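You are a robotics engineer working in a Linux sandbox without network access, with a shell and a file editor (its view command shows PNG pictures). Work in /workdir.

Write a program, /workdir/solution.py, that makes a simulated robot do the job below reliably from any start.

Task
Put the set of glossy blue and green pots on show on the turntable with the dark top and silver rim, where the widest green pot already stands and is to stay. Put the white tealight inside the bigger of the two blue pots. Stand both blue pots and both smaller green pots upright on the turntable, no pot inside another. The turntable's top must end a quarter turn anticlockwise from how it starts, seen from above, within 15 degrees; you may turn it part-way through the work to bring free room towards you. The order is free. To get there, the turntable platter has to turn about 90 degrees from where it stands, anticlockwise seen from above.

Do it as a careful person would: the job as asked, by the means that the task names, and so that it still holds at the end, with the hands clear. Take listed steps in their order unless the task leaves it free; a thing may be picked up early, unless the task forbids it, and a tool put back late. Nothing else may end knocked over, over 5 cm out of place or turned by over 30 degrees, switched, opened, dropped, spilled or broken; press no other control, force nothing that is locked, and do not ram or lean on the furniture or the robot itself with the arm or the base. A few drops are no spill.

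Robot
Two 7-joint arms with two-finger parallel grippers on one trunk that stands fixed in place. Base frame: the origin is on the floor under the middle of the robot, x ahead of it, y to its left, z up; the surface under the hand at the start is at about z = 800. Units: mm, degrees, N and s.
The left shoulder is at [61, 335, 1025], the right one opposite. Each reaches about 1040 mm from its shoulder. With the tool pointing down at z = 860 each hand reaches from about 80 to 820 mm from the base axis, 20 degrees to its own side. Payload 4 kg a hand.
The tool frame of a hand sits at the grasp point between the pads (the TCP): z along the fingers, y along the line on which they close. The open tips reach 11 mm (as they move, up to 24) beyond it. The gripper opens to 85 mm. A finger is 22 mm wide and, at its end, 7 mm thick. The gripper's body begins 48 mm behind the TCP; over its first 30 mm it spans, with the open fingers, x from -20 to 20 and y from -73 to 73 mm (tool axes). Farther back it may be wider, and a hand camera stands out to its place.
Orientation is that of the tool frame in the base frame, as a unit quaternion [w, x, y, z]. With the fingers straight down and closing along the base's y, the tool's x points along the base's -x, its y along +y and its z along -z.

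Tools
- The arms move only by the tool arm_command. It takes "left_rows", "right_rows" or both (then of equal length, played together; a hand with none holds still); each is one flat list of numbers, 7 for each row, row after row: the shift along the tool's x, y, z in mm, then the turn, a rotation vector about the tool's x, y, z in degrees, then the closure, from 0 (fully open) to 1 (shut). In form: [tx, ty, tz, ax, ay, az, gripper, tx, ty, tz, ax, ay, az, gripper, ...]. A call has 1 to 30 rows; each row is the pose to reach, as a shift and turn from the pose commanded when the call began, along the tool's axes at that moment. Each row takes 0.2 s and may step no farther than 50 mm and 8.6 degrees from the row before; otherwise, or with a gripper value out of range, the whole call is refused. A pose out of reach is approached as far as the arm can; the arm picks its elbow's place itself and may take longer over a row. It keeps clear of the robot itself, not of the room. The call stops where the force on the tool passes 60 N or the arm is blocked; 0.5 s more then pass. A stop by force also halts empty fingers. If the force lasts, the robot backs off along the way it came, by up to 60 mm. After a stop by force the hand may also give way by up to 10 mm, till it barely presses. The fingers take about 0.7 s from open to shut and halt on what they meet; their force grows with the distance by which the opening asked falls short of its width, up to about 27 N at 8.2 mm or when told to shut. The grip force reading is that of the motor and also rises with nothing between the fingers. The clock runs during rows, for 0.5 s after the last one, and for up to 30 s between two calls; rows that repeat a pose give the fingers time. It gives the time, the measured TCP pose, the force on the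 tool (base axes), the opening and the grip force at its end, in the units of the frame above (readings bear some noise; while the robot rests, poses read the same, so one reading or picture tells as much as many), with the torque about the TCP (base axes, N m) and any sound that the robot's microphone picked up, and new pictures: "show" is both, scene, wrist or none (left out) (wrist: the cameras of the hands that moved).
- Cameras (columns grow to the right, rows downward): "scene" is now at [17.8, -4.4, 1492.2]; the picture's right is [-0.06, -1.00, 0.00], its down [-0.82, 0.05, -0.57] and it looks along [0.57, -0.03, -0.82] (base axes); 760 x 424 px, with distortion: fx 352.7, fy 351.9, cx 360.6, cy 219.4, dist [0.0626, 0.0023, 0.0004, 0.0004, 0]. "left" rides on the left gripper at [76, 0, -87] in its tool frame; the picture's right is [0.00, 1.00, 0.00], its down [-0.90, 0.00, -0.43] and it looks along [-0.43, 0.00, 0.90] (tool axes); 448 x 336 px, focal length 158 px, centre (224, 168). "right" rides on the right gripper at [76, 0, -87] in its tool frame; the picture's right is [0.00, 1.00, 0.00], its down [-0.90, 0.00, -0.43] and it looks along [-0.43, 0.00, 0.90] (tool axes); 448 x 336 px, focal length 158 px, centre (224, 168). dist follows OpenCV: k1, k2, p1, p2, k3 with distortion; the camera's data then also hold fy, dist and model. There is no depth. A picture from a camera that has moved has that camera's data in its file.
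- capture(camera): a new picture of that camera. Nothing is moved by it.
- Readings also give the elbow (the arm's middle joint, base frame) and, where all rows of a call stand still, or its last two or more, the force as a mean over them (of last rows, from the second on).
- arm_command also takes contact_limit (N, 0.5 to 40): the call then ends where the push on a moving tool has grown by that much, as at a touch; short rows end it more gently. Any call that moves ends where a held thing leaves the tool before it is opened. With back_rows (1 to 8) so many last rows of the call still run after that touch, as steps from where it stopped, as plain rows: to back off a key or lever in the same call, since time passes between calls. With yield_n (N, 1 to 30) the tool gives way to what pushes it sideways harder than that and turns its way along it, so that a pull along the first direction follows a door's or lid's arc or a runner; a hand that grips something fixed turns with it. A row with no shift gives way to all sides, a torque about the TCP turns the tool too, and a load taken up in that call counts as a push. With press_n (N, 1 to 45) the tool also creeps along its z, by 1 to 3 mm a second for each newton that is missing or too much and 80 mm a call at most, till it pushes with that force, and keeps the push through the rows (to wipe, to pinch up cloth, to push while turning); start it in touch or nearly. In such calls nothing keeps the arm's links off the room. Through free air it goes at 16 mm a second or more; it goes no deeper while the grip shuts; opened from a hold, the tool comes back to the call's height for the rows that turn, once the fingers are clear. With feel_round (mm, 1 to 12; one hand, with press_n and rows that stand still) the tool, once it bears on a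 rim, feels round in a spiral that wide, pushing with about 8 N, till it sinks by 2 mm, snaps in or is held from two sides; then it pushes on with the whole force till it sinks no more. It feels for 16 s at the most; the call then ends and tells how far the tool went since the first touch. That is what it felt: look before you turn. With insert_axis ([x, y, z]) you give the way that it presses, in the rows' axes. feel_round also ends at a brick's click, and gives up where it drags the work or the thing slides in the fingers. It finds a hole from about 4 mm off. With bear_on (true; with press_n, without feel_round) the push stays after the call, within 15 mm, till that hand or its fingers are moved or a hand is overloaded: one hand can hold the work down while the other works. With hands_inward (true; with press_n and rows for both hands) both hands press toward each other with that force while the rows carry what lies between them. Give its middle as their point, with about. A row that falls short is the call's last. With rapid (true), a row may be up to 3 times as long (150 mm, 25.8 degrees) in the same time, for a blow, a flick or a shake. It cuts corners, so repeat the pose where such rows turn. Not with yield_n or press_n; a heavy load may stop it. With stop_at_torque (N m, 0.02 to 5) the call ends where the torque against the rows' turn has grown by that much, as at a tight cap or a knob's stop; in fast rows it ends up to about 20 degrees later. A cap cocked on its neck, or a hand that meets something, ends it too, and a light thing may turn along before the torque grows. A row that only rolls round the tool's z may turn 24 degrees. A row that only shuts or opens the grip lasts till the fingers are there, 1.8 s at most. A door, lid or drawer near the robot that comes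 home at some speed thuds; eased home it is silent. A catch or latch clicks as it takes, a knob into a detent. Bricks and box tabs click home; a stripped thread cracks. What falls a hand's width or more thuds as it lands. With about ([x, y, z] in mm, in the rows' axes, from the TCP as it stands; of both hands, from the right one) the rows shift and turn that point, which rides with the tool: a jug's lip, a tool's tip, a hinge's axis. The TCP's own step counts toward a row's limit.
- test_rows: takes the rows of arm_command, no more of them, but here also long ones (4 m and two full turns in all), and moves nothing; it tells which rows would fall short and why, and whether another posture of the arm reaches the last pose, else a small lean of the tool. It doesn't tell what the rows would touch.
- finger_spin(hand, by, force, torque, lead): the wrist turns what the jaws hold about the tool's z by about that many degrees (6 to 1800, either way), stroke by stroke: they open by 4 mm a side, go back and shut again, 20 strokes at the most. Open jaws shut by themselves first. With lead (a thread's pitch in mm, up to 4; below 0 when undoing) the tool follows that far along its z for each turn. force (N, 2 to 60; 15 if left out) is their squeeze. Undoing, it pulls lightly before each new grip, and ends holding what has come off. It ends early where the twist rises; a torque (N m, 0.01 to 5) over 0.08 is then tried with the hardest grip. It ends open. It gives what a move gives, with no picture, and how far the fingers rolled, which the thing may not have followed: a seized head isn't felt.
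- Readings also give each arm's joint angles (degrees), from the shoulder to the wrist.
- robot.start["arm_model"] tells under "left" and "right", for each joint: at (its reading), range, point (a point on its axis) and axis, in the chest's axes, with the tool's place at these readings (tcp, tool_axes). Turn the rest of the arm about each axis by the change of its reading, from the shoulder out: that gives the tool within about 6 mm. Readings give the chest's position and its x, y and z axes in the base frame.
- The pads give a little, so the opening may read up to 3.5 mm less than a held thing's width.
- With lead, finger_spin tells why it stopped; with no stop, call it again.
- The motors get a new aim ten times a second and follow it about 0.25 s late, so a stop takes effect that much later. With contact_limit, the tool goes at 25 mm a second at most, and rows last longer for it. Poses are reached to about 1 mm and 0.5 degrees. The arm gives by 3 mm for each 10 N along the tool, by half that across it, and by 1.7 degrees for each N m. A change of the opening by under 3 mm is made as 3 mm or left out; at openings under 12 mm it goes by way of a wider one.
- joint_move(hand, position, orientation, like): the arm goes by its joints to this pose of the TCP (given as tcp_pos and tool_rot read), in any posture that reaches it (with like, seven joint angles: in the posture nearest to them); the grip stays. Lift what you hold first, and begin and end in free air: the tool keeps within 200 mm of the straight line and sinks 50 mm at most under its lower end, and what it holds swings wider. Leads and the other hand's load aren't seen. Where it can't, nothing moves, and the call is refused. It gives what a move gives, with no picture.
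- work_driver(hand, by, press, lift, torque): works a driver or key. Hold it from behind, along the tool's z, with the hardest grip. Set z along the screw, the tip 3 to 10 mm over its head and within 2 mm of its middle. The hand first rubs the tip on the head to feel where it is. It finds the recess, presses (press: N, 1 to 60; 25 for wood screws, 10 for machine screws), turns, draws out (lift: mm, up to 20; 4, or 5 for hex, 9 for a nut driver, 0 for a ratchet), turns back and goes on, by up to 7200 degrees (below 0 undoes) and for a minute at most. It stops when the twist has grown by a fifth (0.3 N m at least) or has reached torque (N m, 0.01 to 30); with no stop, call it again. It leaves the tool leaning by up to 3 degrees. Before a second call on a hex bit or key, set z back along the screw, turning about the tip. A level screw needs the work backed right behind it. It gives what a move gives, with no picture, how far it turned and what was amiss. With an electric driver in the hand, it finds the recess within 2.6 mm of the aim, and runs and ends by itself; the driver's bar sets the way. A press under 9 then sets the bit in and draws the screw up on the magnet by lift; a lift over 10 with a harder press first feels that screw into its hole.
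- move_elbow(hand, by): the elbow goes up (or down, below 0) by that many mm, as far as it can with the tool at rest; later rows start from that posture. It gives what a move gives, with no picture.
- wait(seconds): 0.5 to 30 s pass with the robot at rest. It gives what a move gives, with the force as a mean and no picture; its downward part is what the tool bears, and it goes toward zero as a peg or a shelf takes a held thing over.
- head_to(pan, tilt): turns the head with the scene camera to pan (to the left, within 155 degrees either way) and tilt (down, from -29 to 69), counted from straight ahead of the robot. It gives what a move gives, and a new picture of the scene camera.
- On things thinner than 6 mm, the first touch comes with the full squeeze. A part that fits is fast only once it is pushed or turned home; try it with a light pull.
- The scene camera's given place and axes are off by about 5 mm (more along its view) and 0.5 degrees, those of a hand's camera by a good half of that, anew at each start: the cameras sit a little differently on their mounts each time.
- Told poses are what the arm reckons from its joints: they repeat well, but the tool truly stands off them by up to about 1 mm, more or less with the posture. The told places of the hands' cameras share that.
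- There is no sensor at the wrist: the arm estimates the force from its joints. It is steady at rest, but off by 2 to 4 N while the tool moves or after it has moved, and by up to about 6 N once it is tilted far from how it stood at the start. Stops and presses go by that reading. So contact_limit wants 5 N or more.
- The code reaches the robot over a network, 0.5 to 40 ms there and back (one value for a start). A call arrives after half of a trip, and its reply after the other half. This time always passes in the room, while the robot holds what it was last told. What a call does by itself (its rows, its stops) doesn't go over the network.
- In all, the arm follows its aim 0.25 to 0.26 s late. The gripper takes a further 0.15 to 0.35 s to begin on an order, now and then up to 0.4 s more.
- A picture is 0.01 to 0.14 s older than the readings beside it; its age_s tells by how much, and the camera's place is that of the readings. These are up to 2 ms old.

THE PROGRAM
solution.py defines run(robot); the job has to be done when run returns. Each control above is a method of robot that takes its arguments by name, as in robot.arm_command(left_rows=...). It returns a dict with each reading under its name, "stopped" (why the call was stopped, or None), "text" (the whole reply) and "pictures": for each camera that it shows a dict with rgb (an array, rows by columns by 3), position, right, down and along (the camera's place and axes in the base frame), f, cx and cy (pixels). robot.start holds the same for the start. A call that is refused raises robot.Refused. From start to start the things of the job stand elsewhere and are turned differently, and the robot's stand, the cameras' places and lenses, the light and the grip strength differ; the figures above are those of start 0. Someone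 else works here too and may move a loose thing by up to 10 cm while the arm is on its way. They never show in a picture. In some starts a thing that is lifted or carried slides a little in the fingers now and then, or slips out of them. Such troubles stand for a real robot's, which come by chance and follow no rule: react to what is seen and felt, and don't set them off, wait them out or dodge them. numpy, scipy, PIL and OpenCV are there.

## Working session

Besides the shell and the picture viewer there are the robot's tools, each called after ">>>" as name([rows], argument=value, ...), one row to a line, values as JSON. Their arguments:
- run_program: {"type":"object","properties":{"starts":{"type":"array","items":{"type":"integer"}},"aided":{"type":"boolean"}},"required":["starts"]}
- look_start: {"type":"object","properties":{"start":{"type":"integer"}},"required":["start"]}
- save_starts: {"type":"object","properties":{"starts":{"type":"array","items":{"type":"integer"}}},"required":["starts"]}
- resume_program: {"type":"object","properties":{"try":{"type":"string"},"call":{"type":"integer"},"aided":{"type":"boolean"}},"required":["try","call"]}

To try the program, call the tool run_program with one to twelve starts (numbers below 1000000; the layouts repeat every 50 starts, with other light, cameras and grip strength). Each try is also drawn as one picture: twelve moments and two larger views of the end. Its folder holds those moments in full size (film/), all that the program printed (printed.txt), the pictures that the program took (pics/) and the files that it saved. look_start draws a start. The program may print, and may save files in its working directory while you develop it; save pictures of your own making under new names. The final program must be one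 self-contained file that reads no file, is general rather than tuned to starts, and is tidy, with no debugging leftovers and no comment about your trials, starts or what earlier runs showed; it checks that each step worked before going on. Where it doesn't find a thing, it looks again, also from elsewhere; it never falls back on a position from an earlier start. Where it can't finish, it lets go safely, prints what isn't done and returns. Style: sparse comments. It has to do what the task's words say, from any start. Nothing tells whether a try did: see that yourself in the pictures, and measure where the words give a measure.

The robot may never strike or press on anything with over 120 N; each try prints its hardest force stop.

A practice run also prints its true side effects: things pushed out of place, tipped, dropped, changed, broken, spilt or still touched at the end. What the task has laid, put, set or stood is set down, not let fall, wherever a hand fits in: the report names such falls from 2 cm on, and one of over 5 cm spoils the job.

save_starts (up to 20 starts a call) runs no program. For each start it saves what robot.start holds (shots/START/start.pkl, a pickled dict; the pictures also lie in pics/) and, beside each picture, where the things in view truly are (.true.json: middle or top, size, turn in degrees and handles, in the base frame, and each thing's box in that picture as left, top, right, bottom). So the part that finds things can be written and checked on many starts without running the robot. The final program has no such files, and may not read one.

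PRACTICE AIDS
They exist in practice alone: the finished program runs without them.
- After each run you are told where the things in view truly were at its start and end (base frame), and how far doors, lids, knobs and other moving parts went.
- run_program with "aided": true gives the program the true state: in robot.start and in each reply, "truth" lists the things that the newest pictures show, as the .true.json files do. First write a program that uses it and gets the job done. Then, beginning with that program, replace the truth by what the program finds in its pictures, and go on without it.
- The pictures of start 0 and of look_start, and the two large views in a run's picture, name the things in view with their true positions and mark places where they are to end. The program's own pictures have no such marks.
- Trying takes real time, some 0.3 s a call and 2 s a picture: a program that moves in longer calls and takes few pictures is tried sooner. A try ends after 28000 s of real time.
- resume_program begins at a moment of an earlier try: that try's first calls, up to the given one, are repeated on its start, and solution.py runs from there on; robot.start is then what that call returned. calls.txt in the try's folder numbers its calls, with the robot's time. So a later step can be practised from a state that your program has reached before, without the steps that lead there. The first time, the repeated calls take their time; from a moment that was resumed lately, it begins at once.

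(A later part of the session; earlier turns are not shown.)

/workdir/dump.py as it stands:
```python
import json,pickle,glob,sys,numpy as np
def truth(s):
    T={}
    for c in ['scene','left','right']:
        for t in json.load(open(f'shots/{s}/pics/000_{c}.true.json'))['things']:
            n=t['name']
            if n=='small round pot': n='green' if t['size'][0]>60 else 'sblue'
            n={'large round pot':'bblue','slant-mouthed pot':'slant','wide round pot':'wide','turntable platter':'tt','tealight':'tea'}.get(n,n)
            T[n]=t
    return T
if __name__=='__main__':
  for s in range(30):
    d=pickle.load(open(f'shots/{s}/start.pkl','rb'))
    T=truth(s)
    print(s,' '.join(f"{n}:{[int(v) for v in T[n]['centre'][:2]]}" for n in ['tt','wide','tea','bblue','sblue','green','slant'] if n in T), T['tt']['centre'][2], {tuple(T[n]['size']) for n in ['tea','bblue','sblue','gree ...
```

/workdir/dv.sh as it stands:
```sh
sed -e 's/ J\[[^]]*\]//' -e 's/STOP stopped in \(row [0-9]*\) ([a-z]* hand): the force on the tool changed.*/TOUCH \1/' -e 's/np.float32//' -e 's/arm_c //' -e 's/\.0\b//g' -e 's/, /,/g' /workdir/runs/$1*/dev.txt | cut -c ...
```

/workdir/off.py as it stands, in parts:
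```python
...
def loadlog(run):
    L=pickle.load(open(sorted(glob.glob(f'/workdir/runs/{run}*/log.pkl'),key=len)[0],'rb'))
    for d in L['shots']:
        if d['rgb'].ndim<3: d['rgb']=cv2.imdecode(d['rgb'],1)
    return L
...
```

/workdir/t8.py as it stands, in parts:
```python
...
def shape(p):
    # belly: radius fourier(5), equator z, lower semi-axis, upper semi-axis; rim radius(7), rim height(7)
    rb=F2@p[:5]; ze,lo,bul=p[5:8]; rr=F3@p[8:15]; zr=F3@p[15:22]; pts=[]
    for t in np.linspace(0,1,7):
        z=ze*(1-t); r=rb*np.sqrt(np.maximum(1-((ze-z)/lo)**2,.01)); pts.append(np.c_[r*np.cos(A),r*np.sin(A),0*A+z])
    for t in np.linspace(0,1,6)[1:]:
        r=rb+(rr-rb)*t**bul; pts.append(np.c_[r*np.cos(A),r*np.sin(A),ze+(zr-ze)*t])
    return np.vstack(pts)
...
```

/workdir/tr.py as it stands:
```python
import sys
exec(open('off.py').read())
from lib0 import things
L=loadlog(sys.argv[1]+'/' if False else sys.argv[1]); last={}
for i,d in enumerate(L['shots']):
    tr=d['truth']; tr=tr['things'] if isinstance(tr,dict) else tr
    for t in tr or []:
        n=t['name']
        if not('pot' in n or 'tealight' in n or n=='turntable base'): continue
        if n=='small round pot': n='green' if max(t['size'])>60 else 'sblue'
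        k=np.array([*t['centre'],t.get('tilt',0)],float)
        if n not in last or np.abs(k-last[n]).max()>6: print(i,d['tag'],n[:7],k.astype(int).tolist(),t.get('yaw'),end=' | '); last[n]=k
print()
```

>>> run_program(starts=[12,13,14,15,16,17], aided=true)

```text
start 12: the program ran to its end; ended at 282 s after 162 calls; force stops 0; side effects: none; picture: runs/017_start12/film.png
truly, at the start (base frame, mm): tealight middle [279.0, -69.0, 808.0], turned -106.0 degrees; large round pot middle [395.0, -21.0, 827.0], turned 174.0 degrees; top of the turntable top [880.0, 50.0, 925.0], turned -90.0 degrees; small round pot middle [356.0, 245.0, 821.0], turned -132.0 degrees; small round pot middle [452.0, 391.0, 821.0], turned -81.0 degrees; turntable platter middle [880.0, 50.0, 919.0], turned to -0.0 degrees (shut 0.0, open 90.0); slant-mouthed pot middle [495.0, 175.0, 818.0], turned -62.0 degrees; drill clutch ring middle [663.0, 459.0, 958.0], turned to 320.4 degrees (shut 0.0, open 320.0); drill trigger middle [637.0, 454.0, 915.0], slid to -0.0 (shut 0.0, open 8.0); cordless drill middle [608.0, 449.0, 893.0], turned 10.0 degrees; rolling pin middle [535.0, -290.0, 828.0], turned -90.0 degrees; wooden rib middle [580.0, 325.0, 803.0], turned -20.0 degrees; drill chuck with its bit middle [700.0, 465.0, 958.0], turned to 0.0 degrees (shut 0.0, open 90.0)
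truly, at the end (base frame, mm): large round pot middle [971.0, 63.0, 952.0], turned -23.0 degrees; top of the turntable top [880.0, 50.0, 925.0], turned 2.0 degrees; small round pot middle [926.0, -23.0, 946.0], turned -99.0 degrees; small round pot middle [842.0, -32.0, 946.0], turned -110.0 degrees; turntable platter middle [880.0, 50.0, 919.0], turned to 91.9 degrees (shut 0.0, open 90.0); slant-mouthed pot middle [795.0, 40.0, 943.0], turned -102.0 degrees; water bowl middle [370.0, 730.0, 831.0], turned -90.0 degrees; wheel speed dial middle [520.0, 672.0, 854.0], turned to 0.0 degrees (shut 0.0, open 240.0); water spray bottle trigger middle [480.0, -901.0, 980.0], turned to -0.0 degrees (shut 0.0, open 20.0); stirring stick middle [300.0, -710.0, 802.0], turned -92.0 degrees; mop brush middle [350.0, -710.0, 805.0], turned -92.0 degrees; liner brush middle [383.0, -710.0, 805.0], turned -89.0 degrees; round brush middle [416.0, -710.0, 805.0], turned -86.0 degrees; bisque test tile middle [520.0, -570.0, 804.0], turned -90.0 degrees; bisque test tile middle [520.0, -670.0, 804.0], turned -90.0 degrees; drill clutch ring middle [663.0, 459.0, 958.0], turned to 320.4 degrees (shut 0.0, open 320.0)
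truly, parts that move: turntable platter turns from 0 (shut) to 90 (open) degrees: -0 at the start, -0 to 92.2 on the way, 91.9 at the end; drill clutch ring turns from 0 (shut) to 320 (open) degrees: 320.4 at the start, 320.4 to 320.4 on the way, 320.4 at the end; drill trigger slides from 0 (shut) to 8 (open) mm: -0 at the start, -0 to -0 on the way, -0 at the end; drill chuck with its bit turns from 0 (shut) to 90 (open) degrees: 0 at the start, 0 to 0 on the way, 0 at the end; wheel speed dial turns from 0 (shut) to 240 (open) degrees: 0 at the start, 0 to 0 on the way, 0 at the end; wheel direction switch slides from 0 (shut) to 12 (open) mm: -0 at the start, -0 to -0 on the way, -0 at the end; wheel power switch slides from 0 (shut) to 12 (open) mm: -0 at the start, -0 to -0 on the way, -0 at the end; drill direction selector slides from -4 (shut) to 4 (open) mm: 4 at the start, 4 to 4 on the way, 4 at the end
t98 Looking again: the middle green pot has been moved.
t107 Looking again: the middle green pot has been moved.
t282 Done; the platter has turned 94 degrees.

start 13: the program ran to its end; ended at 286 s after 154 calls; force stops 0; side effects: none; picture: runs/017_start13/film.png
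truly, at the start (base frame, mm): tealight middle [399.0, -516.0, 808.0], turned -135.0 degrees; large round pot middle [379.0, -229.0, 827.0], turned 179.0 degrees; top of the turntable top [830.0, 0.0, 925.0], turned -90.0 degrees; small round pot middle [369.0, 30.0, 821.0], turned 61.0 degrees; small round pot middle [269.0, 11.0, 821.0], turned 24.0 degrees; turntable platter middle [830.0, 0.0, 919.0], turned to -0.0 degrees (shut 0.0, open 90.0); slant-mouthed pot middle [272.0, -178.0, 818.0], turned 152.0 degrees; rolling pin middle [485.0, -340.0, 828.0], turned -90.0 degrees; cut-out clay disc middle [580.0, -330.0, 809.0], turned -90.0 degrees; wooden rib middle [530.0, 116.0, 803.0], turned -20.0 degrees; scrap dish middle [600.0, -330.0, 818.0], turned -90.0 degrees; cut-out clay disc middle [600.0, -310.0, 809.0], turned -90.0 degrees; cut-out clay disc middle [600.0, -350.0, 809.0], turned -90.0 degrees; cut-out clay disc middle [620.0, -330.0, 809.0], turned -90.0 degrees; drill direction selector middle [568.0, 404.0, 932.0], slid to 4.0 (shut -4.0, open 4.0); drill clutch ring middle [613.0, 408.0, 958.0], turned to 320.4 degrees (shut 0.0, open 320.0)
truly, at the end (base frame, mm): large round pot middle [918.0, 6.0, 952.0], turned -53.0 degrees; top of the turntable top [830.0, 0.0, 925.0], turned -1.0 degrees; small round pot middle [871.0, -76.0, 946.0], turned 17.0 degrees; small round pot middle [785.0, -74.0, 946.0], turned -73.0 degrees; turntable platter middle [830.0, 0.0, 919.0], turned to 88.9 degrees (shut 0.0, open 90.0); slant-mouthed pot middle [745.0, -2.0, 943.0], turned -62.0 degrees; wheel speed dial middle [470.0, 622.0, 854.0], turned to 0.0 degrees (shut 0.0, open 240.0); water bowl middle [320.0, 680.0, 831.0], turned -90.0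 degrees; bisque test tile middle [470.0, -620.0, 804.0], turned -90.0 degrees; liner brush middle [333.0, -760.0, 805.0], turned -89.0 degrees; water spray bottle trigger middle [429.0, -951.0, 980.0], turned to -0.0 degrees (shut 0.0, open 20.0); mop brush middle [300.0, -760.0, 805.0], turned -92.0 degrees; round brush middle [366.0, -760.0, 805.0], turned -86.0 degrees; drill direction selector middle [568.0, 404.0, 932.0], slid to 4.0 (shut -4.0, open 4.0); stirring stick middle [250.0, -760.0, 802.0], turned -92.0 degrees; bisque test tile middle [470.0, -720.0, 804.0], turned -90.0 degrees
truly, parts that move: turntable platter turns from 0 (shut) to 90 (open) degrees: -0 at the start, -0 to 89.6 on the way, 88.9 at the end; drill direction selector slides from -4 (shut) to 4 (open) mm: 4 at the start, 4 to 4 on the way, 4 at the end; drill clutch ring turns from 0 (shut) to 320 (open) degrees: 320.4 at the start, 320.4 to 320.4 on the way, 320.4 at the end; wheel speed dial turns from 0 (shut) to 240 (open) degrees: 0 at the start, 0 to 0 on the way, 0 at the end; water spray bottle trigger turns from 0 (shut) to 20 (open) degrees: -0 at the start, -0 to -0 on the way, -0 at the end; wheel direction switch slides from 0 (shut) to 12 (open) mm: -0 at the start, -0 to -0 on the way, -0 at the end; drill chuck with its bit turns from 0 (shut) to 90 (open) degrees: 0 at the start, 0 to 0 on the way, 0 at the end; drill trigger slides from 0 (shut) to 8 (open) mm: -0 at the start, -0 to -0 on the way, -0 at the end
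t286 Done; the platter has turned 91 degrees.

start 14: the program ran to its end; ended at 264 s after 147 calls; force stops 0; side effects: none; picture: runs/017_start14/film.png
truly, at the start (base frame, mm): tealight middle [313.0, -351.0, 808.0], turned -4.0 degrees; large round pot middle [432.0, -245.0, 827.0], turned -30.0 degrees; top of the turntable top [880.0, 0.0, 925.0], turned -90.0 degrees; small round pot middle [383.0, 250.0, 821.0], turned 134.0 degrees; small round pot middle [321.0, 501.0, 821.0], turned -119.0 degrees; turntable platter middle [880.0, 0.0, 919.0], turned to -0.0 degrees (shut 0.0, open 90.0); slant-mouthed pot middle [343.0, 66.0, 818.0], turned -174.0 degrees; rolling pin middle [535.0, -340.0, 828.0], turned -90.0 degrees; drill clutch ring middle [663.0, 408.0, 958.0], turned to 320.4 degrees (shut 0.0, open 320.0); drill trigger middle [637.0, 404.0, 915.0], slid to -0.0 (shut 0.0, open 8.0); cordless drill middle [608.0, 399.0, 893.0], turned 10.0 degrees; wooden rib middle [580.0, 279.0, 803.0], turned -20.0 degrees; drill chuck with its bit middle [700.0, 415.0, 958.0], turned to 0.0 degrees (shut 0.0, open 90.0); cut-out clay disc middle [630.0, -330.0, 809.0], turned -90.0 degrees; cut-out clay disc middle [650.0, -310.0, 809.0], turned -90.0 degrees; scrap dish middle [650.0, -330.0, 818.0], turned -90.0 degrees
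truly, at the end (base frame, mm): tealight middle [966.0, 2.0, 938.0], turned 25.0 degrees; large round pot middle [967.0, 3.0, 952.0], turned 111.0 degrees; top of the turntable top [880.0, 0.0, 925.0], turned -1.0 degrees; small round pot middle [921.0, -76.0, 946.0], turned 150.0 degrees; small round pot middle [831.0, -74.0, 946.0], turned 159.0 degrees; turntable platter middle [880.0, 0.0, 919.0], turned to 88.5 degrees (shut 0.0, open 90.0); slant-mouthed pot middle [792.0, -2.0, 943.0], turned 90.0 degrees; water bowl middle [370.0, 680.0, 831.0], turned -90.0 degrees; wheel speed dial middle [520.0, 622.0, 854.0], turned to 0.0 degrees (shut 0.0, open 240.0); stirring stick middle [300.0, -760.0, 802.0], turned -92.0 degrees; liner brush middle [383.0, -760.0, 805.0], turned -89.0 degrees; mop brush middle [350.0, -760.0, 805.0], turned -92.0 degrees; round brush middle [416.0, -760.0, 805.0], turned -86.0 degrees; wheel direction switch middle [521.0, 788.0, 850.0], slid to -0.0 (shut 0.0, open 12.0); water spray bottle trigger middle [479.0, -951.0, 980.0], turned to -0.0 degrees (shut 0.0, open 20.0); bisque test tile middle [520.0, -620.0, 804.0], turned -90.0 degrees
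truly, parts that move: turntable platter turns from 0 (shut) to 90 (open) degrees: -0 at the start, -0.9 to 88.5 on the way, 88.5 at the end; drill clutch ring turns from 0 (shut) to 320 (open) degrees: 320.4 at the start, 320.4 to 320.4 on the way, 320.4 at the end; drill trigger slides from 0 (shut) to 8 (open) mm: -0 at the start, -0 to -0 on the way, -0 at the end; drill chuck with its bit turns from 0 (shut) to 90 (open) degrees: 0 at the start, 0 to 0 on the way, 0 at the end; wheel speed dial turns from 0 (shut) to 240 (open) degrees: 0 at the start, 0 to 0 on the way, 0 at the end; wheel direction switch slides from 0 (shut) to 12 (open) mm: -0 at the start, -0 to -0 on the way, -0 at the end; wheel power switch slides from 0 (shut) to 12 (open) mm: -0 at the start, -0 to -0 on the way, -0 at the end; water spray bottle trigger turns from 0 (shut) to 20 (open) degrees: -0 at the start, -0 to -0 on the way, -0 at the end
t264 Done; the platter has turned 90 degrees.

start 15: the program ran to its end; ended at 271 s after 151 calls; force stops 0; side effects: none; picture: runs/017_start15/film.png
truly, at the start (base frame, mm): tealight middle [340.0, -518.0, 808.0], turned -160.0 degrees; large round pot middle [319.0, -124.0, 827.0], turned -80.0 degrees; top of the turntable top [880.0, 0.0, 925.0], turned -90.0 degrees; small round pot middle [285.0, 96.0, 821.0], turned -41.0 degrees; small round pot middle [346.0, 214.0, 821.0], turned 135.0 degrees; turntable platter middle [880.0, 0.0, 919.0], turned to -0.0 degrees (shut 0.0, open 90.0); slant-mouthed pot middle [439.0, 82.0, 818.0], turned -79.0 degrees; wooden rib middle [498.0, 223.0, 803.0], turned -20.0 degrees; cordless drill middle [608.0, 399.0, 893.0], turned 10.0 degrees; drill trigger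 middle [637.0, 404.0, 915.0], slid to -0.0 (shut 0.0, open 8.0); drill clutch ring middle [663.0, 409.0, 958.0], turned to 320.4 degrees (shut 0.0, open 320.0); rolling pin middle [535.0, -340.0, 828.0], turned -90.0 degrees; drill chuck with its bit middle [700.0, 415.0, 958.0], turned to 0.0 degrees (shut 0.0, open 90.0); cut-out clay disc middle [630.0, -330.0, 809.0], turned -90.0 degrees; cut-out clay disc middle [650.0, -310.0, 809.0], turned -90.0 degrees; scrap dish middle [650.0, -330.0, 818.0], turned -90.0 degrees
truly, at the end (base frame, mm): large round pot middle [968.0, 3.0, 952.0], turned -68.0 degrees; top of the turntable top [880.0, 0.0, 925.0], turned -2.0 degrees; small round pot middle [921.0, -78.0, 946.0], turned -58.0 degrees; small round pot middle [835.0, -76.0, 946.0], turned 75.0 degrees; turntable platter middle [880.0, 0.0, 919.0], turned to 88.4 degrees (shut 0.0, open 90.0); slant-mouthed pot middle [792.0, -4.0, 943.0], turned -162.0 degrees; water bowl middle [370.0, 680.0, 831.0], turned -90.0 degrees; wheel speed dial middle [520.0, 622.0, 854.0], turned to 0.0 degrees (shut 0.0, open 240.0); stirring stick middle [300.0, -760.0, 802.0], turned -92.0 degrees; liner brush middle [383.0, -760.0, 805.0], turned -89.0 degrees; mop brush middle [350.0, -760.0, 805.0], turned -92.0 degrees; round brush middle [416.0, -760.0, 805.0], turned -86.0 degrees; wheel direction switch middle [521.0, 788.0, 850.0], slid to -0.0 (shut 0.0, open 12.0); bisque test tile middle [520.0, -620.0, 804.0], turned -90.0 degrees; water spray bottle trigger middle [480.0, -951.0, 980.0], turned to -0.0 degrees (shut 0.0, open 20.0); sponge middle [320.0, 840.0, 816.0]
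truly, parts that move: turntable platter turns from 0 (shut) to 90 (open) degrees: -0 at the start, -0.2 to 88.8 on the way, 88.4 at the end; drill trigger slides from 0 (shut) to 8 (open) mm: -0 at the start, -0 to -0 on the way, -0 at the end; drill clutch ring turns from 0 (shut) to 320 (open) degrees: 320.4 at the start, 320.4 to 320.4 on the way, 320.4 at the end; drill chuck with its bit turns from 0 (shut) to 90 (open) degrees: 0 at the start, 0 to 0 on the way, 0 at the end; wheel speed dial turns from 0 (shut) to 240 (open) degrees: 0 at the start, 0 to 0 on the way, 0 at the end; wheel direction switch slides from 0 (shut) to 12 (open) mm: -0 at the start, -0 to -0 on the way, -0 at the end; wheel power switch slides from 0 (shut) to 12 (open) mm: -0 at the start, -0 to -0 on the way, -0 at the end; water spray bottle trigger turns from 0 (shut) to 20 (open) degrees: -0 at the start, -0 to -0 on the way, -0 at the end
t121 Looking again: no arm has a clear way.
t271 Done; the platter has turned 90 degrees.

start 16: the program ran to its end; ended at 275 s after 148 calls; force stops 0; side effects: none; picture: runs/017_start16/film.png
truly, at the start (base frame, mm): tealight middle [369.0, -432.0, 808.0], turned 18.0 degrees; large round pot middle [336.0, -197.0, 827.0], turned -73.0 degrees; top of the turntable top [830.0, 50.0, 925.0], turned -90.0 degrees; small round pot middle [250.0, 134.0, 821.0], turned 161.0 degrees; small round pot middle [282.0, 228.0, 821.0], turned -50.0 degrees; turntable platter middle [830.0, 50.0, 919.0], turned to -0.0 degrees (shut 0.0, open 90.0); slant-mouthed pot middle [248.0, -308.0, 818.0], turned -12.0 degrees; rolling pin middle [485.0, -290.0, 828.0], turned -90.0 degrees; cut-out clay disc middle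 [580.0, -280.0, 809.0], turned -90.0 degrees; scrap dish middle [600.0, -280.0, 818.0], turned -90.0 degrees; cut-out clay disc middle [600.0, -300.0, 809.0], turned -90.0 degrees; cut-out clay disc middle [620.0, -280.0, 809.0], turned -90.0 degrees; wooden rib middle [530.0, 157.0, 803.0], turned -20.0 degrees
truly, at the end (base frame, mm): tealight middle [915.0, 54.0, 938.0], turned -114.0 degrees; large round pot middle [914.0, 56.0, 952.0], turned 92.0 degrees; top of the turntable top [830.0, 50.0, 925.0], turned -1.0 degrees; small round pot middle [869.0, -25.0, 946.0], turned 118.0 degrees; small round pot middle [786.0, -23.0, 946.0], turned -105.0 degrees; turntable platter middle [830.0, 50.0, 919.0], turned to 89.1 degrees (shut 0.0, open 90.0); slant-mouthed pot middle [745.0, 47.0, 943.0], turned 127.0 degrees; wheel speed dial middle [470.0, 672.0, 854.0], turned to 0.0 degrees (shut 0.0, open 240.0); water spray bottle trigger middle [430.0, -901.0, 980.0], turned to -0.0 degrees (shut 0.0, open 20.0); water bowl middle [320.0, 730.0, 831.0], turned -90.0 degrees; liner brush middle [333.0, -710.0, 805.0], turned -89.0 degrees; mop brush middle [300.0, -710.0, 805.0], turned -92.0 degrees; round brush middle [366.0, -710.0, 805.0], turned -86.0 degrees; stirring stick middle [250.0, -710.0, 802.0], turned -92.0 degrees; drill clutch ring middle [613.0, 459.0, 958.0], turned to 320.4 degrees (shut 0.0, open 320.0); bisque test tile middle [470.0, -670.0, 804.0], turned -90.0 degrees
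truly, parts that move: turntable platter turns from 0 (shut) to 90 (open) degrees: -0 at the start, -0 to 89.3 on the way, 89.1 at the end; wheel speed dial turns from 0 (shut) to 240 (open) degrees: 0 at the start, 0 to 0 on the way, 0 at the end; drill clutch ring turns from 0 (shut) to 320 (open) degrees: 320.4 at the start, 320.4 to 320.4 on the way, 320.4 at the end; water spray bottle trigger turns from 0 (shut) to 20 (open) degrees: -0 at the start, -0 to -0 on the way, -0 at the end; drill direction selector slides from -4 (shut) to 4 (open) mm: 4 at the start, 4 to 4 on the way, 4 at the end; drill chuck with its bit turns from 0 (shut) to 90 (open) degrees: 0 at the start, 0 to 0 on the way, 0 at the end; drill trigger slides from 0 (shut) to 8 (open) mm: -0 at the start, -0 to -0 on the way, -0 at the end
t275 Done; the platter has turned 91 degrees.

start 17: the program ran to its end; ended at 438 s after 236 calls; force stops 0; side effects: none; picture: runs/017_start17/film.png
truly, at the start (base frame, mm): tealight middle [275.0, -582.0, 808.0], turned -139.0 degrees; large round pot middle [318.0, -354.0, 827.0], turned -173.0 degrees; top of the turntable top [780.0, -50.0, 925.0], turned -90.0 degrees; small round pot middle [216.0, -74.0, 821.0], turned 31.0 degrees; small round pot middle [232.0, -165.0, 821.0], turned 180.0 degrees; turntable platter middle [780.0, -50.0, 919.0], turned to -0.0 degrees (shut 0.0, open 90.0); slant-mouthed pot middle [350.0, -476.0, 818.0], turned 168.0 degrees; wooden rib middle [480.0, -10.0, 803.0], turned -20.0 degrees; rolling pin middle [435.0, -390.0, 828.0], turned -90.0 degrees; wide round pot middle [853.0, -17.0, 952.0], turned -98.0 degrees; cut-out clay disc middle [530.0, -380.0, 809.0],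 turned -90.0 degrees; turntable base middle [780.0, -50.0, 851.0], turned -90.0 degrees; scrap dish middle [550.0, -380.0, 818.0], turned -90.0 degrees; cut-out clay disc middle [550.0, -360.0, 809.0], turned -90.0 degrees; cut-out clay disc middle [550.0, -400.0, 809.0], turned -90.0 degrees; cut-out clay disc middle [570.0, -380.0, 809.0], turned -90.0 degrees
truly, at the end (base frame, mm): large round pot middle [869.0, -40.0, 952.0], turned -28.0 degrees; top of the turntable top [780.0, -50.0, 925.0], turned 1.0 degrees; small round pot middle [823.0, -120.0, 946.0], turned -18.0 degrees; small round pot middle [741.0, -124.0, 946.0], turned 59.0 degrees; turntable platter middle [780.0, -50.0, 919.0], turned to 90.7 degrees (shut 0.0, open 90.0); slant-mouthed pot middle [697.0, -53.0, 943.0], turned 131.0 degrees; wheel speed dial middle [420.0, 572.0, 854.0], turned to 0.0 degrees (shut 0.0, open 240.0); water bowl middle [270.0, 630.0, 831.0], turned -90.0 degrees; plain leather-hard cup middle [650.0, 660.0, 997.0], turned -90.0 degrees; bisque test tile middle [420.0, -670.0, 804.0], turned -90.0 degrees; wheel head middle [650.0, 660.0, 946.0], turned to -0.0 degrees (shut 0.0, open 90.0); bisque test tile middle [420.0, -770.0, 804.0], turned -90.0 degrees; drill clutch ring middle [563.0, 359.0, 958.0], turned to 320.4 degrees (shut 0.0, open 320.0); liner brush middle [283.0, -810.0, 805.0], turned -89.0 degrees; round brush middle [316.0, -810.0, 805.0], turned -86.0 degrees; rolling pin middle [435.0, -390.0, 828.0], turned -90.0 degrees
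truly, parts that move: turntable platter turns from 0 (shut) to 90 (open) degrees: -0 at the start, -0 to 90.7 on the way, 90.7 at the end; drill clutch ring turns from 0 (shut) to 320 (open) degrees: 320.4 at the start, 320.4 to 320.4 on the way, 320.4 at the end; drill chuck with its bit turns from 0 (shut) to 90 (open) degrees: 0 at the start, 0 to 0 on the way, 0 at the end; wheel speed dial turns from 0 (shut) to 240 (open) degrees: 0 at the start, 0 to 0 on the way, 0 at the end; wheel head turns from 0 (shut) to 90 (open) degrees: -0 at the start, -0 to -0 on the way, -0 at the end; wheel direction switch slides from 0 (shut) to 12 (open) mm: -0 at the start, -0 to -0 on the way, -0 at the end; wheel power switch slides from 0 (shut) to 12 (open) mm: -0 at the start, -0 to -0 on the way, -0 at the end; drill direction selector slides from -4 (shut) to 4 (open) mm: 4 at the start, 4 to 4 on the way, 4 at the end
t32 Looking again: the tealight is not where it was.
t54 Looking again: no arm has a clear way.
t71 Looking again: no arm has a clear way.
t87 Looking again: no arm has a clear way.
t104 Looking again: no arm has a clear way.
t121 Looking again: no arm has a clear way.
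t228 Looking again: the middle green pot has been moved.
t236 Looking again: the middle green pot has been moved.
t438 Done; the platter has turned 92 degrees.
```

```bash
cd /workdir; ./dv.sh 017_start17 230 | grep -v '^  #' | sed -n 1,62p; python3 tr.py 017_start17
```

```text
   deckfit wide green pot all [856.6,-18.6,925] 0.83
   inspect [782.5,-49] err [2.5,1] turn 0 {'wide gree': [4,-2]}
   survey {'wide green pot': [856.6,-18.6,925],'big blue pot': [325,-366,800],'small blue pot': [233.1,-167.7,800],'middle green pot': [218.2,-76.7,800],'small green pot': [349.2,-478.8,800],'tealight': [204.5,292,800]} 1.7s
   plans left 0 [] 0.0s
   plans right 120 27.6 0.8s
   route right ['tealight','big blue pot'] room [25.2] [[204,292,831,-18,0,0],[325,-366,910,-48,0,0]]
   locate tealight None
   locate tealight None
Looking again: the tealight is not where it was.
   inspect [783.2,-49.5] err [4,0] turn 0 {'wide gree': [5,-2]}
   survey {'wide green pot': [857.4,-19.1,925],'big blue pot': [319.2,-358.2,800],'small blue pot': [233.4,-167.8,800],'middle green pot': [218.1,-77.3,800],'small green pot': [349.7,-478.7,800],'tealight': [105.2,-388,800]} 1.1s
   plans left 120 50.8 0.1s
   plans right 120 43.4 0.0s
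   route left [] room [49.5] [[315,-320,1085,-84,45,0],[315,-320,935,-84,45,0]]
   locate big blue pot ([318.3,-353.7,800],0.82,-175,'err',[0.3,0.3],-173,'up',0.13)
   plans left 0 [] 0.0s
   plans right 0 [] 0.0s
   plans left 0 [] 0.7s
   plans right 0 [] 0.5s
Looking again: no arm has a clear way.
   inspect [784,-49.5] err [4.2,0.5] turn 0 {'wide gree': [4,-2]}
   survey {'wide green pot': [858.1,-19.1,925],'big blue pot': [325.1,-365.9,800],'small blue pot': [233.9,-168.3,800],'middle green pot': [218.2,-77.3,800],'small green pot': [349.5,-479,800],'tealight': [104,-388,800]} 1.2s
   plans left 120 50.7 0.1s
   plans right 120 43.8 0.0s
   route left [] room [45] [[320,-345,1085,-76,54,0],[320,-345,938,-76,54,0]]
   locate big blue pot ([318.7,-353.7,800],0.83,-175,'err',[0.7,0.3],-173,'up',0.13)
   plans left 0 [] 0.0s
   plans right 0 [] 0.0s
   plans left 0 [] 0.7s
   plans right 0 [] 0.4s
Looking again: no arm has a clear way.
   inspect [783.5,-49.8] err [3,0] turn 0 {'wide gree': [5,-2]}
   survey {'wide green pot': [857.6,-19.3,925],'big blue pot': [325.1,-366,800],'small blue pot': [233.6,-168.8,800],'middle green pot': [218.4,-77.2,800],'small green pot': [349.6,-479,800],'tealight': [105.5,-388,800]} 1.1s
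   plans left 120 50.9 0.1s
   plans right 120 43.3 0.0s
   route left [] room [45.5] [[319,-338,1085,-77,50,0],[319,-338,936,-77,50,0]]
   locate big blue pot ([318.2,-353.5,800],0.82,-176,'err',[0.2,0.5],-173,'up',0.14)
   plans left 0 [] 0.0s
   plans right 0 [] 0.0s
   plans left 0 [] 0.7s
   plans right 0 [] 0.4s
Looking again: no arm has a clear way.
   inspect [783.5,-49.8] err [3.5,0.2] turn 0 {'wide gree': [3,-3]}
   survey {'wide green pot': [857.6,-19.3,925],'big blue pot': [325.1,-366.1,800],'small blue pot': [233.9,-168.8,800],'middle green pot': [218.1,-77.4,800],'small green pot': [349.5,-478.7,800],'tealight': [103.5,-388,800]} 1.1s
   plans left 120 50.9 0.1s
   plans right 120 43.3 0.0s
   route left [] room [43.6] [[321,-340,1085,-80,51,0],[321,-340,937,-80,51,0]]
   locate big blue pot ([318.4,-353.7,800],0.82,-174,'err',[0.4,0.3],-173,'up',0.15)
   plans left 0 [] 0.0s
   plans right 0 [] 0.0s
   plans left 0 [] 0.7s
   plans right 0 [] 0.4s
Looking again: no arm has a clear way.
   inspect [783.8,-49.6] err [4,1.8] turn 0 {'wide gree': [5,-2]}
   survey {'wide green pot': [857.9,-19.2,925],'big blue pot': [319.3,-357.7,800],'small blue pot': [233.9,-168.7,800],'middle green pot': [217.9,-77.2,800],'small green pot': [349.5,-478.7,800],'tealight': [103.8,-388,800]} 1.1s
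   plans left 120 50.8 0.1s
   plans right 120 42.4 0.0s
   route left [] room [47.2] [[317,-322,1085,-86,46,0],[317,-322,936,-86,46,0]]
   locate big blue pot ([318.4,-354.2,800],0.83,-174,'err',[0.4,-0.2],-173,'up',0.15)
   plans left 0 [] 0.0s
   plans right 0 [] 0.0s
   plans left 0 [] 0.7s
0 #3 tealigh [275, -582, 808, 0] -139.0 | 0 #3 large r [318, -354, 827, 0] -173.0 | 0 #3 green [216, -74, 821, 0] 31.0 | 0 #3 sblue [232, -165, 821, 0] 180.0 | 0 #3 slant-m [350, -476, 818, 0] 168.0 | 3 #7 wide ro [853, -17, 952, 0] -98.0 | 3 #7 turntab [780, -50, 851, 0] -90.0 | 4 #12 pottery [629, 660, 883, 0] -90.0 | 38 #94 tealigh [263, -388, 886, 0] -136.0 | 39 #98 tealigh [314, -357, 875, 0] -131.0 | 40 #106 tealigh [319, -355, 813, 0] -133.0 | 44 #120 tealigh [571, -20, 998, 3] -79.0 | 44 #120 large r [571, -19, 1012, 3] -117.0 | 45 #127 tealigh [791, -139, 938, 0] -80.0 | 45 #127 large r [790, -139, 952, 0] -118.0 | 47 #133 green [225, -17, 821, 0] 31.0 | 48 #140 green [229, 12, 821, 0] 30.0 | 52 #156 green [577, -106, 1008, 1] -108.0 | 53 #163 green [709, -93, 946, 0] -108.0 | 55 #187 tealigh [869, -40, 938, 0] 10.0 | 55 #187 large r [869, -40, 952, 0] -28.0 | 55 #187 green [823, -121, 946, 0] -18.0 | 55 #187 wide ro [747, 23, 952, 0] -8.0 | 59 #199 sblue [617, -188, 1008, 0] 58.0 | 60 #206 sblue [741, -124, 946, 0] 58.0 | 65 #220 slant-m [573, -95, 1005, 1] 132.0 | 66 #227 slant-m [697, -53, 943, 0] 131.0 | 
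```

```bash
cd /workdir; ./dv.sh 017_start15 230 | grep -B14 -A8 'Looking'; ./dv.sh 017_start12 200 | grep -v '^  #' | grep -B5 -A5 'Looking';  python3 tr.py 017_start12
```

```text
   inspect [879.8,-2.2] err [-0.5,-2.5] turn 0.3 {'big blue ': [-2,1]}
  #66 r t109 p[801.4,-45.8,1011.7] w61.5 el1294 F[0,-0.4,-0.8]  
  #67 r t111 p[801.2,-44.5,969.1] w61.5 el1288 F[-0.9,1.4,0.7]  
  #68 r t115 p[801.6,-44.3,948.9] w61.5 el1284 F[-0.2,0.3,5.4]  
  #69 r t117 p[801.4,-44.1,948.8] w76.8 el1284 F[-0.4,0.5,0]  
  #70 r t118 p[766.2,-47.2,989.7] w76.8 el1321 F[-0.1,0.1,-0.5]  
  #71 r t119 p[766.2,-48.4,990.5] w85.2 el1321 F[-0.5,0.3,0]  
  #72 shot 20 right
   locate middle green pot ([803.4,-43.8,925],0.97,None,'err',[-0.6,-1.8],-146,'up',0.22)
  #73 r t121 p[662.8,-89.8,1085.9] w85.2 el1421 F[-0.9,0.8,-0.3]  
  #74 shot 21 right
   inspect [879.5,-2.5] err [-0.8,-2.8] turn 0.1 {'wide gree': [2,-2],'big blue ': [-2,-0],'middle gr': [-0,-1]}
   plans left 0 [] 0.7s
   plans right 0 [] 0.6s
Looking again: no arm has a clear way.
  #75 joint r t127 p[330.1,-619.6,1165.3] w85.2 el1422 F[0.9,-0.1,0.3]  
  #76 shot 22 scene
  #77 shot 23 left
  #78 shot 24 right
  #79 joint r t131 p[661.3,-91.2,1085] w85.2 el1419 F[-0.9,0.1,1.1]  
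  #80 shot 25 right
   inspect [879.5,-2.6] err [-0.5,-3.5] turn 0.1 {'wide gree': [1,-3],'big blue ': [-2,-1],'middle gr': [-0,-2]}
   survey {'wide green pot': [952.3,29.4,925],'big blue pot': [884.6,-88.7,925],'middle green pot': [802.9,-43.7,925],'small blue pot': [353.1,214.1,800],'small green pot': [444.9,86,800]} 0.9s
   inspect [881,48.8] err [0.5,0.5] turn -0 {'wide gree': [4,-2],'big blue ': [0,-2]}
   plans left 120 41.6 0.6s
   plans right 120 44.5 0.9s
   route right ['middle green pot'] room [26.1] [[353,241,825,76,34,0],[802,7,950,3,34,0]]
   locate middle green pot ([357.4,267.3,800],0.96,None,'err',[0.4,-10.7],-132,'up',0.31)
Looking again: the middle green pot has been moved.
   plans left 120 42.7 0.6s
   plans right 120 45.2 0.9s
   route right ['middle green pot'] room [26.3] [[356,264,824,64,38,0],[802,6,949,6,38,0]]
   locate middle green pot ([359.1,313.5,800],0.96,None,'err',[0.1,0.5],-133,'up',0.26)
Looking again: the middle green pot has been moved.
   plans left 120 42.6 0.7s
   plans right 120 45.1 0.9s
   route right ['middle green pot'] room [25.6] [[357,310,825,64,36,0],[802,6,950,7,36,0]]
   locate middle green pot ([359.5,313.2,800],0.95,None,'err',[0.5,0.2],-133,'up',0.3)
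   locate middle green pot ([359,313.6,800],0.97,None,'err',[-0,0.6],-133,'up',0.29)
0 #3 tealigh [279, -69, 808, 0] -106.0 | 0 #3 large r [395, -21, 827, 0] 174.0 | 0 #3 green [356, 245, 821, 0] -132.0 | 0 #3 sblue [452, 391, 821, 0] -81.0 | 0 #3 slant-m [495, 175, 818, 0] -62.0 | 3 #7 wide ro [953, 83, 952, 0] -98.0 | 3 #7 turntab [880, 50, 851, 0] -90.0 | 7 #20 tealigh [377, 42, 888, 0] -107.0 | 8 #24 tealigh [391, -22, 875, 0] 169.0 | 9 #32 tealigh [396, -23, 813, 0] 170.0 | 13 #45 tealigh [668, 63, 998, 3] -118.0 | 13 #45 large r [668, 64, 1012, 3] -114.0 | 14 #52 tealigh [891, -41, 938, 0] -119.0 | 14 #52 large r [890, -41, 952, 0] -115.0 | 16 #60 green [357, 278, 821, 0] -132.0 | 17 #67 green [359, 313, 821, 0] -133.0 | 21 #82 green [674, -9, 1009, 0] 170.0 | 22 #89 green [806, 6, 946, 0] 170.0 | 24 #113 tealigh [971, 62, 938, 0] -28.0 | 24 #113 large r [971, 62, 952, 0] -24.0 | 24 #113 green [925, -24, 946, 0] -99.0 | 24 #113 wide ro [845, 122, 952, 0] -7.0 | 28 #125 sblue [738, -112, 1009, 0] -110.0 | 29 #132 sblue [841, -32, 946, 0] -111.0 | 34 #146 slant-m [675, -12, 1004, 0] -101.0 | 35 #153 slant-m [795, 40, 943, 0] -102.0 | 
```

```bash
cd /workdir; cat > t25.py <<'E'
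import sys
exec(open('off.py').read())
L=loadlog(sys.argv[1]); ks=list(map(int,sys.argv[2:]))
ims=[cv2.resize(L['shots'][k]['rgb'],None,fx=424/L['shots'][k]['rgb'].shape[0],fy=424/L['shots'][k]['rgb'].shape[0]) if k>=0 else cv2.resize(L['start']['pictures'][['scene','left','right'][-k-1]]['rgb'],(760,424) if k==-1 else (565,424)) for k in ks]
rows=[np.hstack(ims[i:i+3]) for i in range(0,len(ims),3)]; W=max(r.shape[1] for r in rows)
cv2.imwrite('v/s.png',np.vstack([np.pad(r,((0,0),(0,W-r.shape[1]),(0,0))) for r in rows])[...,::-1])
E
python3 t25.py 017_start17 -1 -2 -3 0 1 2; grep -h -A1 -B2 "route.*platter" runs/01[5-7]*/dev.txt | grep -E 'plans|route' | cut -c1-200;  ./dv.sh 017_start17 230 | grep -v '^  #' | sed -n 63,80p
```

```text
   route left ['platter', 'wide green pot', 'big blue pot', 'middle green pot'] room [32.0] [[661, 120, 919, -36, 90, 90], [684, -27, 919, 10, 90, 90]]
   route left ['platter', 'wide green pot', 'big blue pot', 'middle green pot'] room [40.4] [[657, 162, 919, -33, 90, 90], [687, 17, 919, 12, 90, 90]]
   route left ['platter', 'wide green pot', 'big blue pot', 'middle green pot'] room [38.0] [[761, 117, 919, -35, 90, 90], [785, -25, 919, 9, 90, 90]]
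   plans right 120 20.4 0.7s
   route left ['platter', 'wide green pot', 'big blue pot', 'middle green pot'] room [32.0] [[653, 106, 919, -31, 90, 90], [689, -36, 919, 14, 90, 90]]
   plans right 120 21.7 0.7s
   route left ['platter', 'wide green pot', 'big blue pot'] room [25.7] [[716, 128, 919, -38, 90, 90], [735, -18, 919, 8, 90, 90]]
   route left ['platter', 'wide green pot', 'big blue pot', 'middle green pot'] room [18.1] [[657, 64, 919, -33, 90, 90], [688, -80, 919, 13, 90, 90]]
   route left ['platter', 'wide green pot', 'big blue pot', 'middle green pot'] room [15.5] [[666, 127, 919, -38, 90, -90], [684, -18, 919, 7, 90, -90]]
   route left ['platter', 'wide green pot', 'big blue pot', 'middle green pot'] room [32.1] [[704, 155, 919, -31, 90, 90], [738, 13, 919, 14, 90, 90]]
   route left ['platter', 'wide green pot', 'big blue pot', 'middle green pot'] room [31.9] [[660, 117, 919, -35, 90, 90], [685, -27, 919, 10, 90, 90]]
   plans right 73 15.4 0.8s
   route right ['platter', 'wide green pot', 'big blue pot', 'middle green pot'] room [18.2] [[687, 75, 919, -21, 90, 90], [745, -61, 919, 24, 90, 90]]
   route left ['platter', 'wide green pot', 'big blue pot', 'middle green pot'] room [35.5] [[715, 123, 919, -37, 90, 90], [733, -22, 919, 8, 90, 90]]
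   route left ['platter', 'wide green pot', 'big blue pot', 'middle green pot'] room [36.2] [[664, 174, 919, -36, 90, 90], [686, 29, 919, 9, 90, 90]]
   route left ['platter', 'wide green pot', 'big blue pot', 'middle green pot'] room [14.1] [[615, 70, 919, -35, 90, 90], [639, -74, 919, 10, 90, 90]]
   plans right 0 [] 0.5s
Looking again: no arm has a clear way.
   inspect [784,-49.5] err [4.2,1.4] turn 0 {'wide gree': [5,-1]}
   survey {'wide green pot': [858.1,-19.1,925],'big blue pot': [325.1,-366.1,800],'small blue pot': [233.4,-167.9,800],'middle green pot': [218.2,-77.3,800],'small green pot': [349.5,-478.7,800],'tealight': [272,-586,800]} 1.2s
   plans left 120 50.8 0.1s
   plans right 120 43.7 0.1s
   route left [] room [41.9] [[322,-342,1085,-82,52,0],[322,-342,937,-82,52,0]]
   locate big blue pot ([319.2,-353.4,800],0.81,-175,'err',[1.2,0.6],-173,'up',0.12)
   plans left 0 [] 0.0s
   plans right 120 37.7 0.7s
   route right ['tealight','big blue pot'] room [33.3] [[272,-586,831,28,0,0],[319,-353,910,31,0,0]]
   locate tealight ([275,-582,800],0.63,None,'err',[0,0],-139,'up',False)
   locate tealight ([275,-582,800],0.63,None,'err',[0,0],-139,'up',False)
   locate tealight ([274,-582,800],0.65,None,'err',[-1,0],-139,'up',False)
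   locate tealight ([276,-582,800],0.71,None,'err',[1,0],-139,'up',False)
   locate big blue pot ([318.1,-352.3,800],0.91,-174,'err',[0.1,1.7],-173,'up',0.12)
   locate big blue pot ([316.5,-351.4,800],0.91,-161,'err',[-1.5,2.6],-173,'up',-1)
   locate big blue pot ([318.2,-353.4,800],0.89,-172,'err',[-0.8,1.6],-171,'up',0.14)
```

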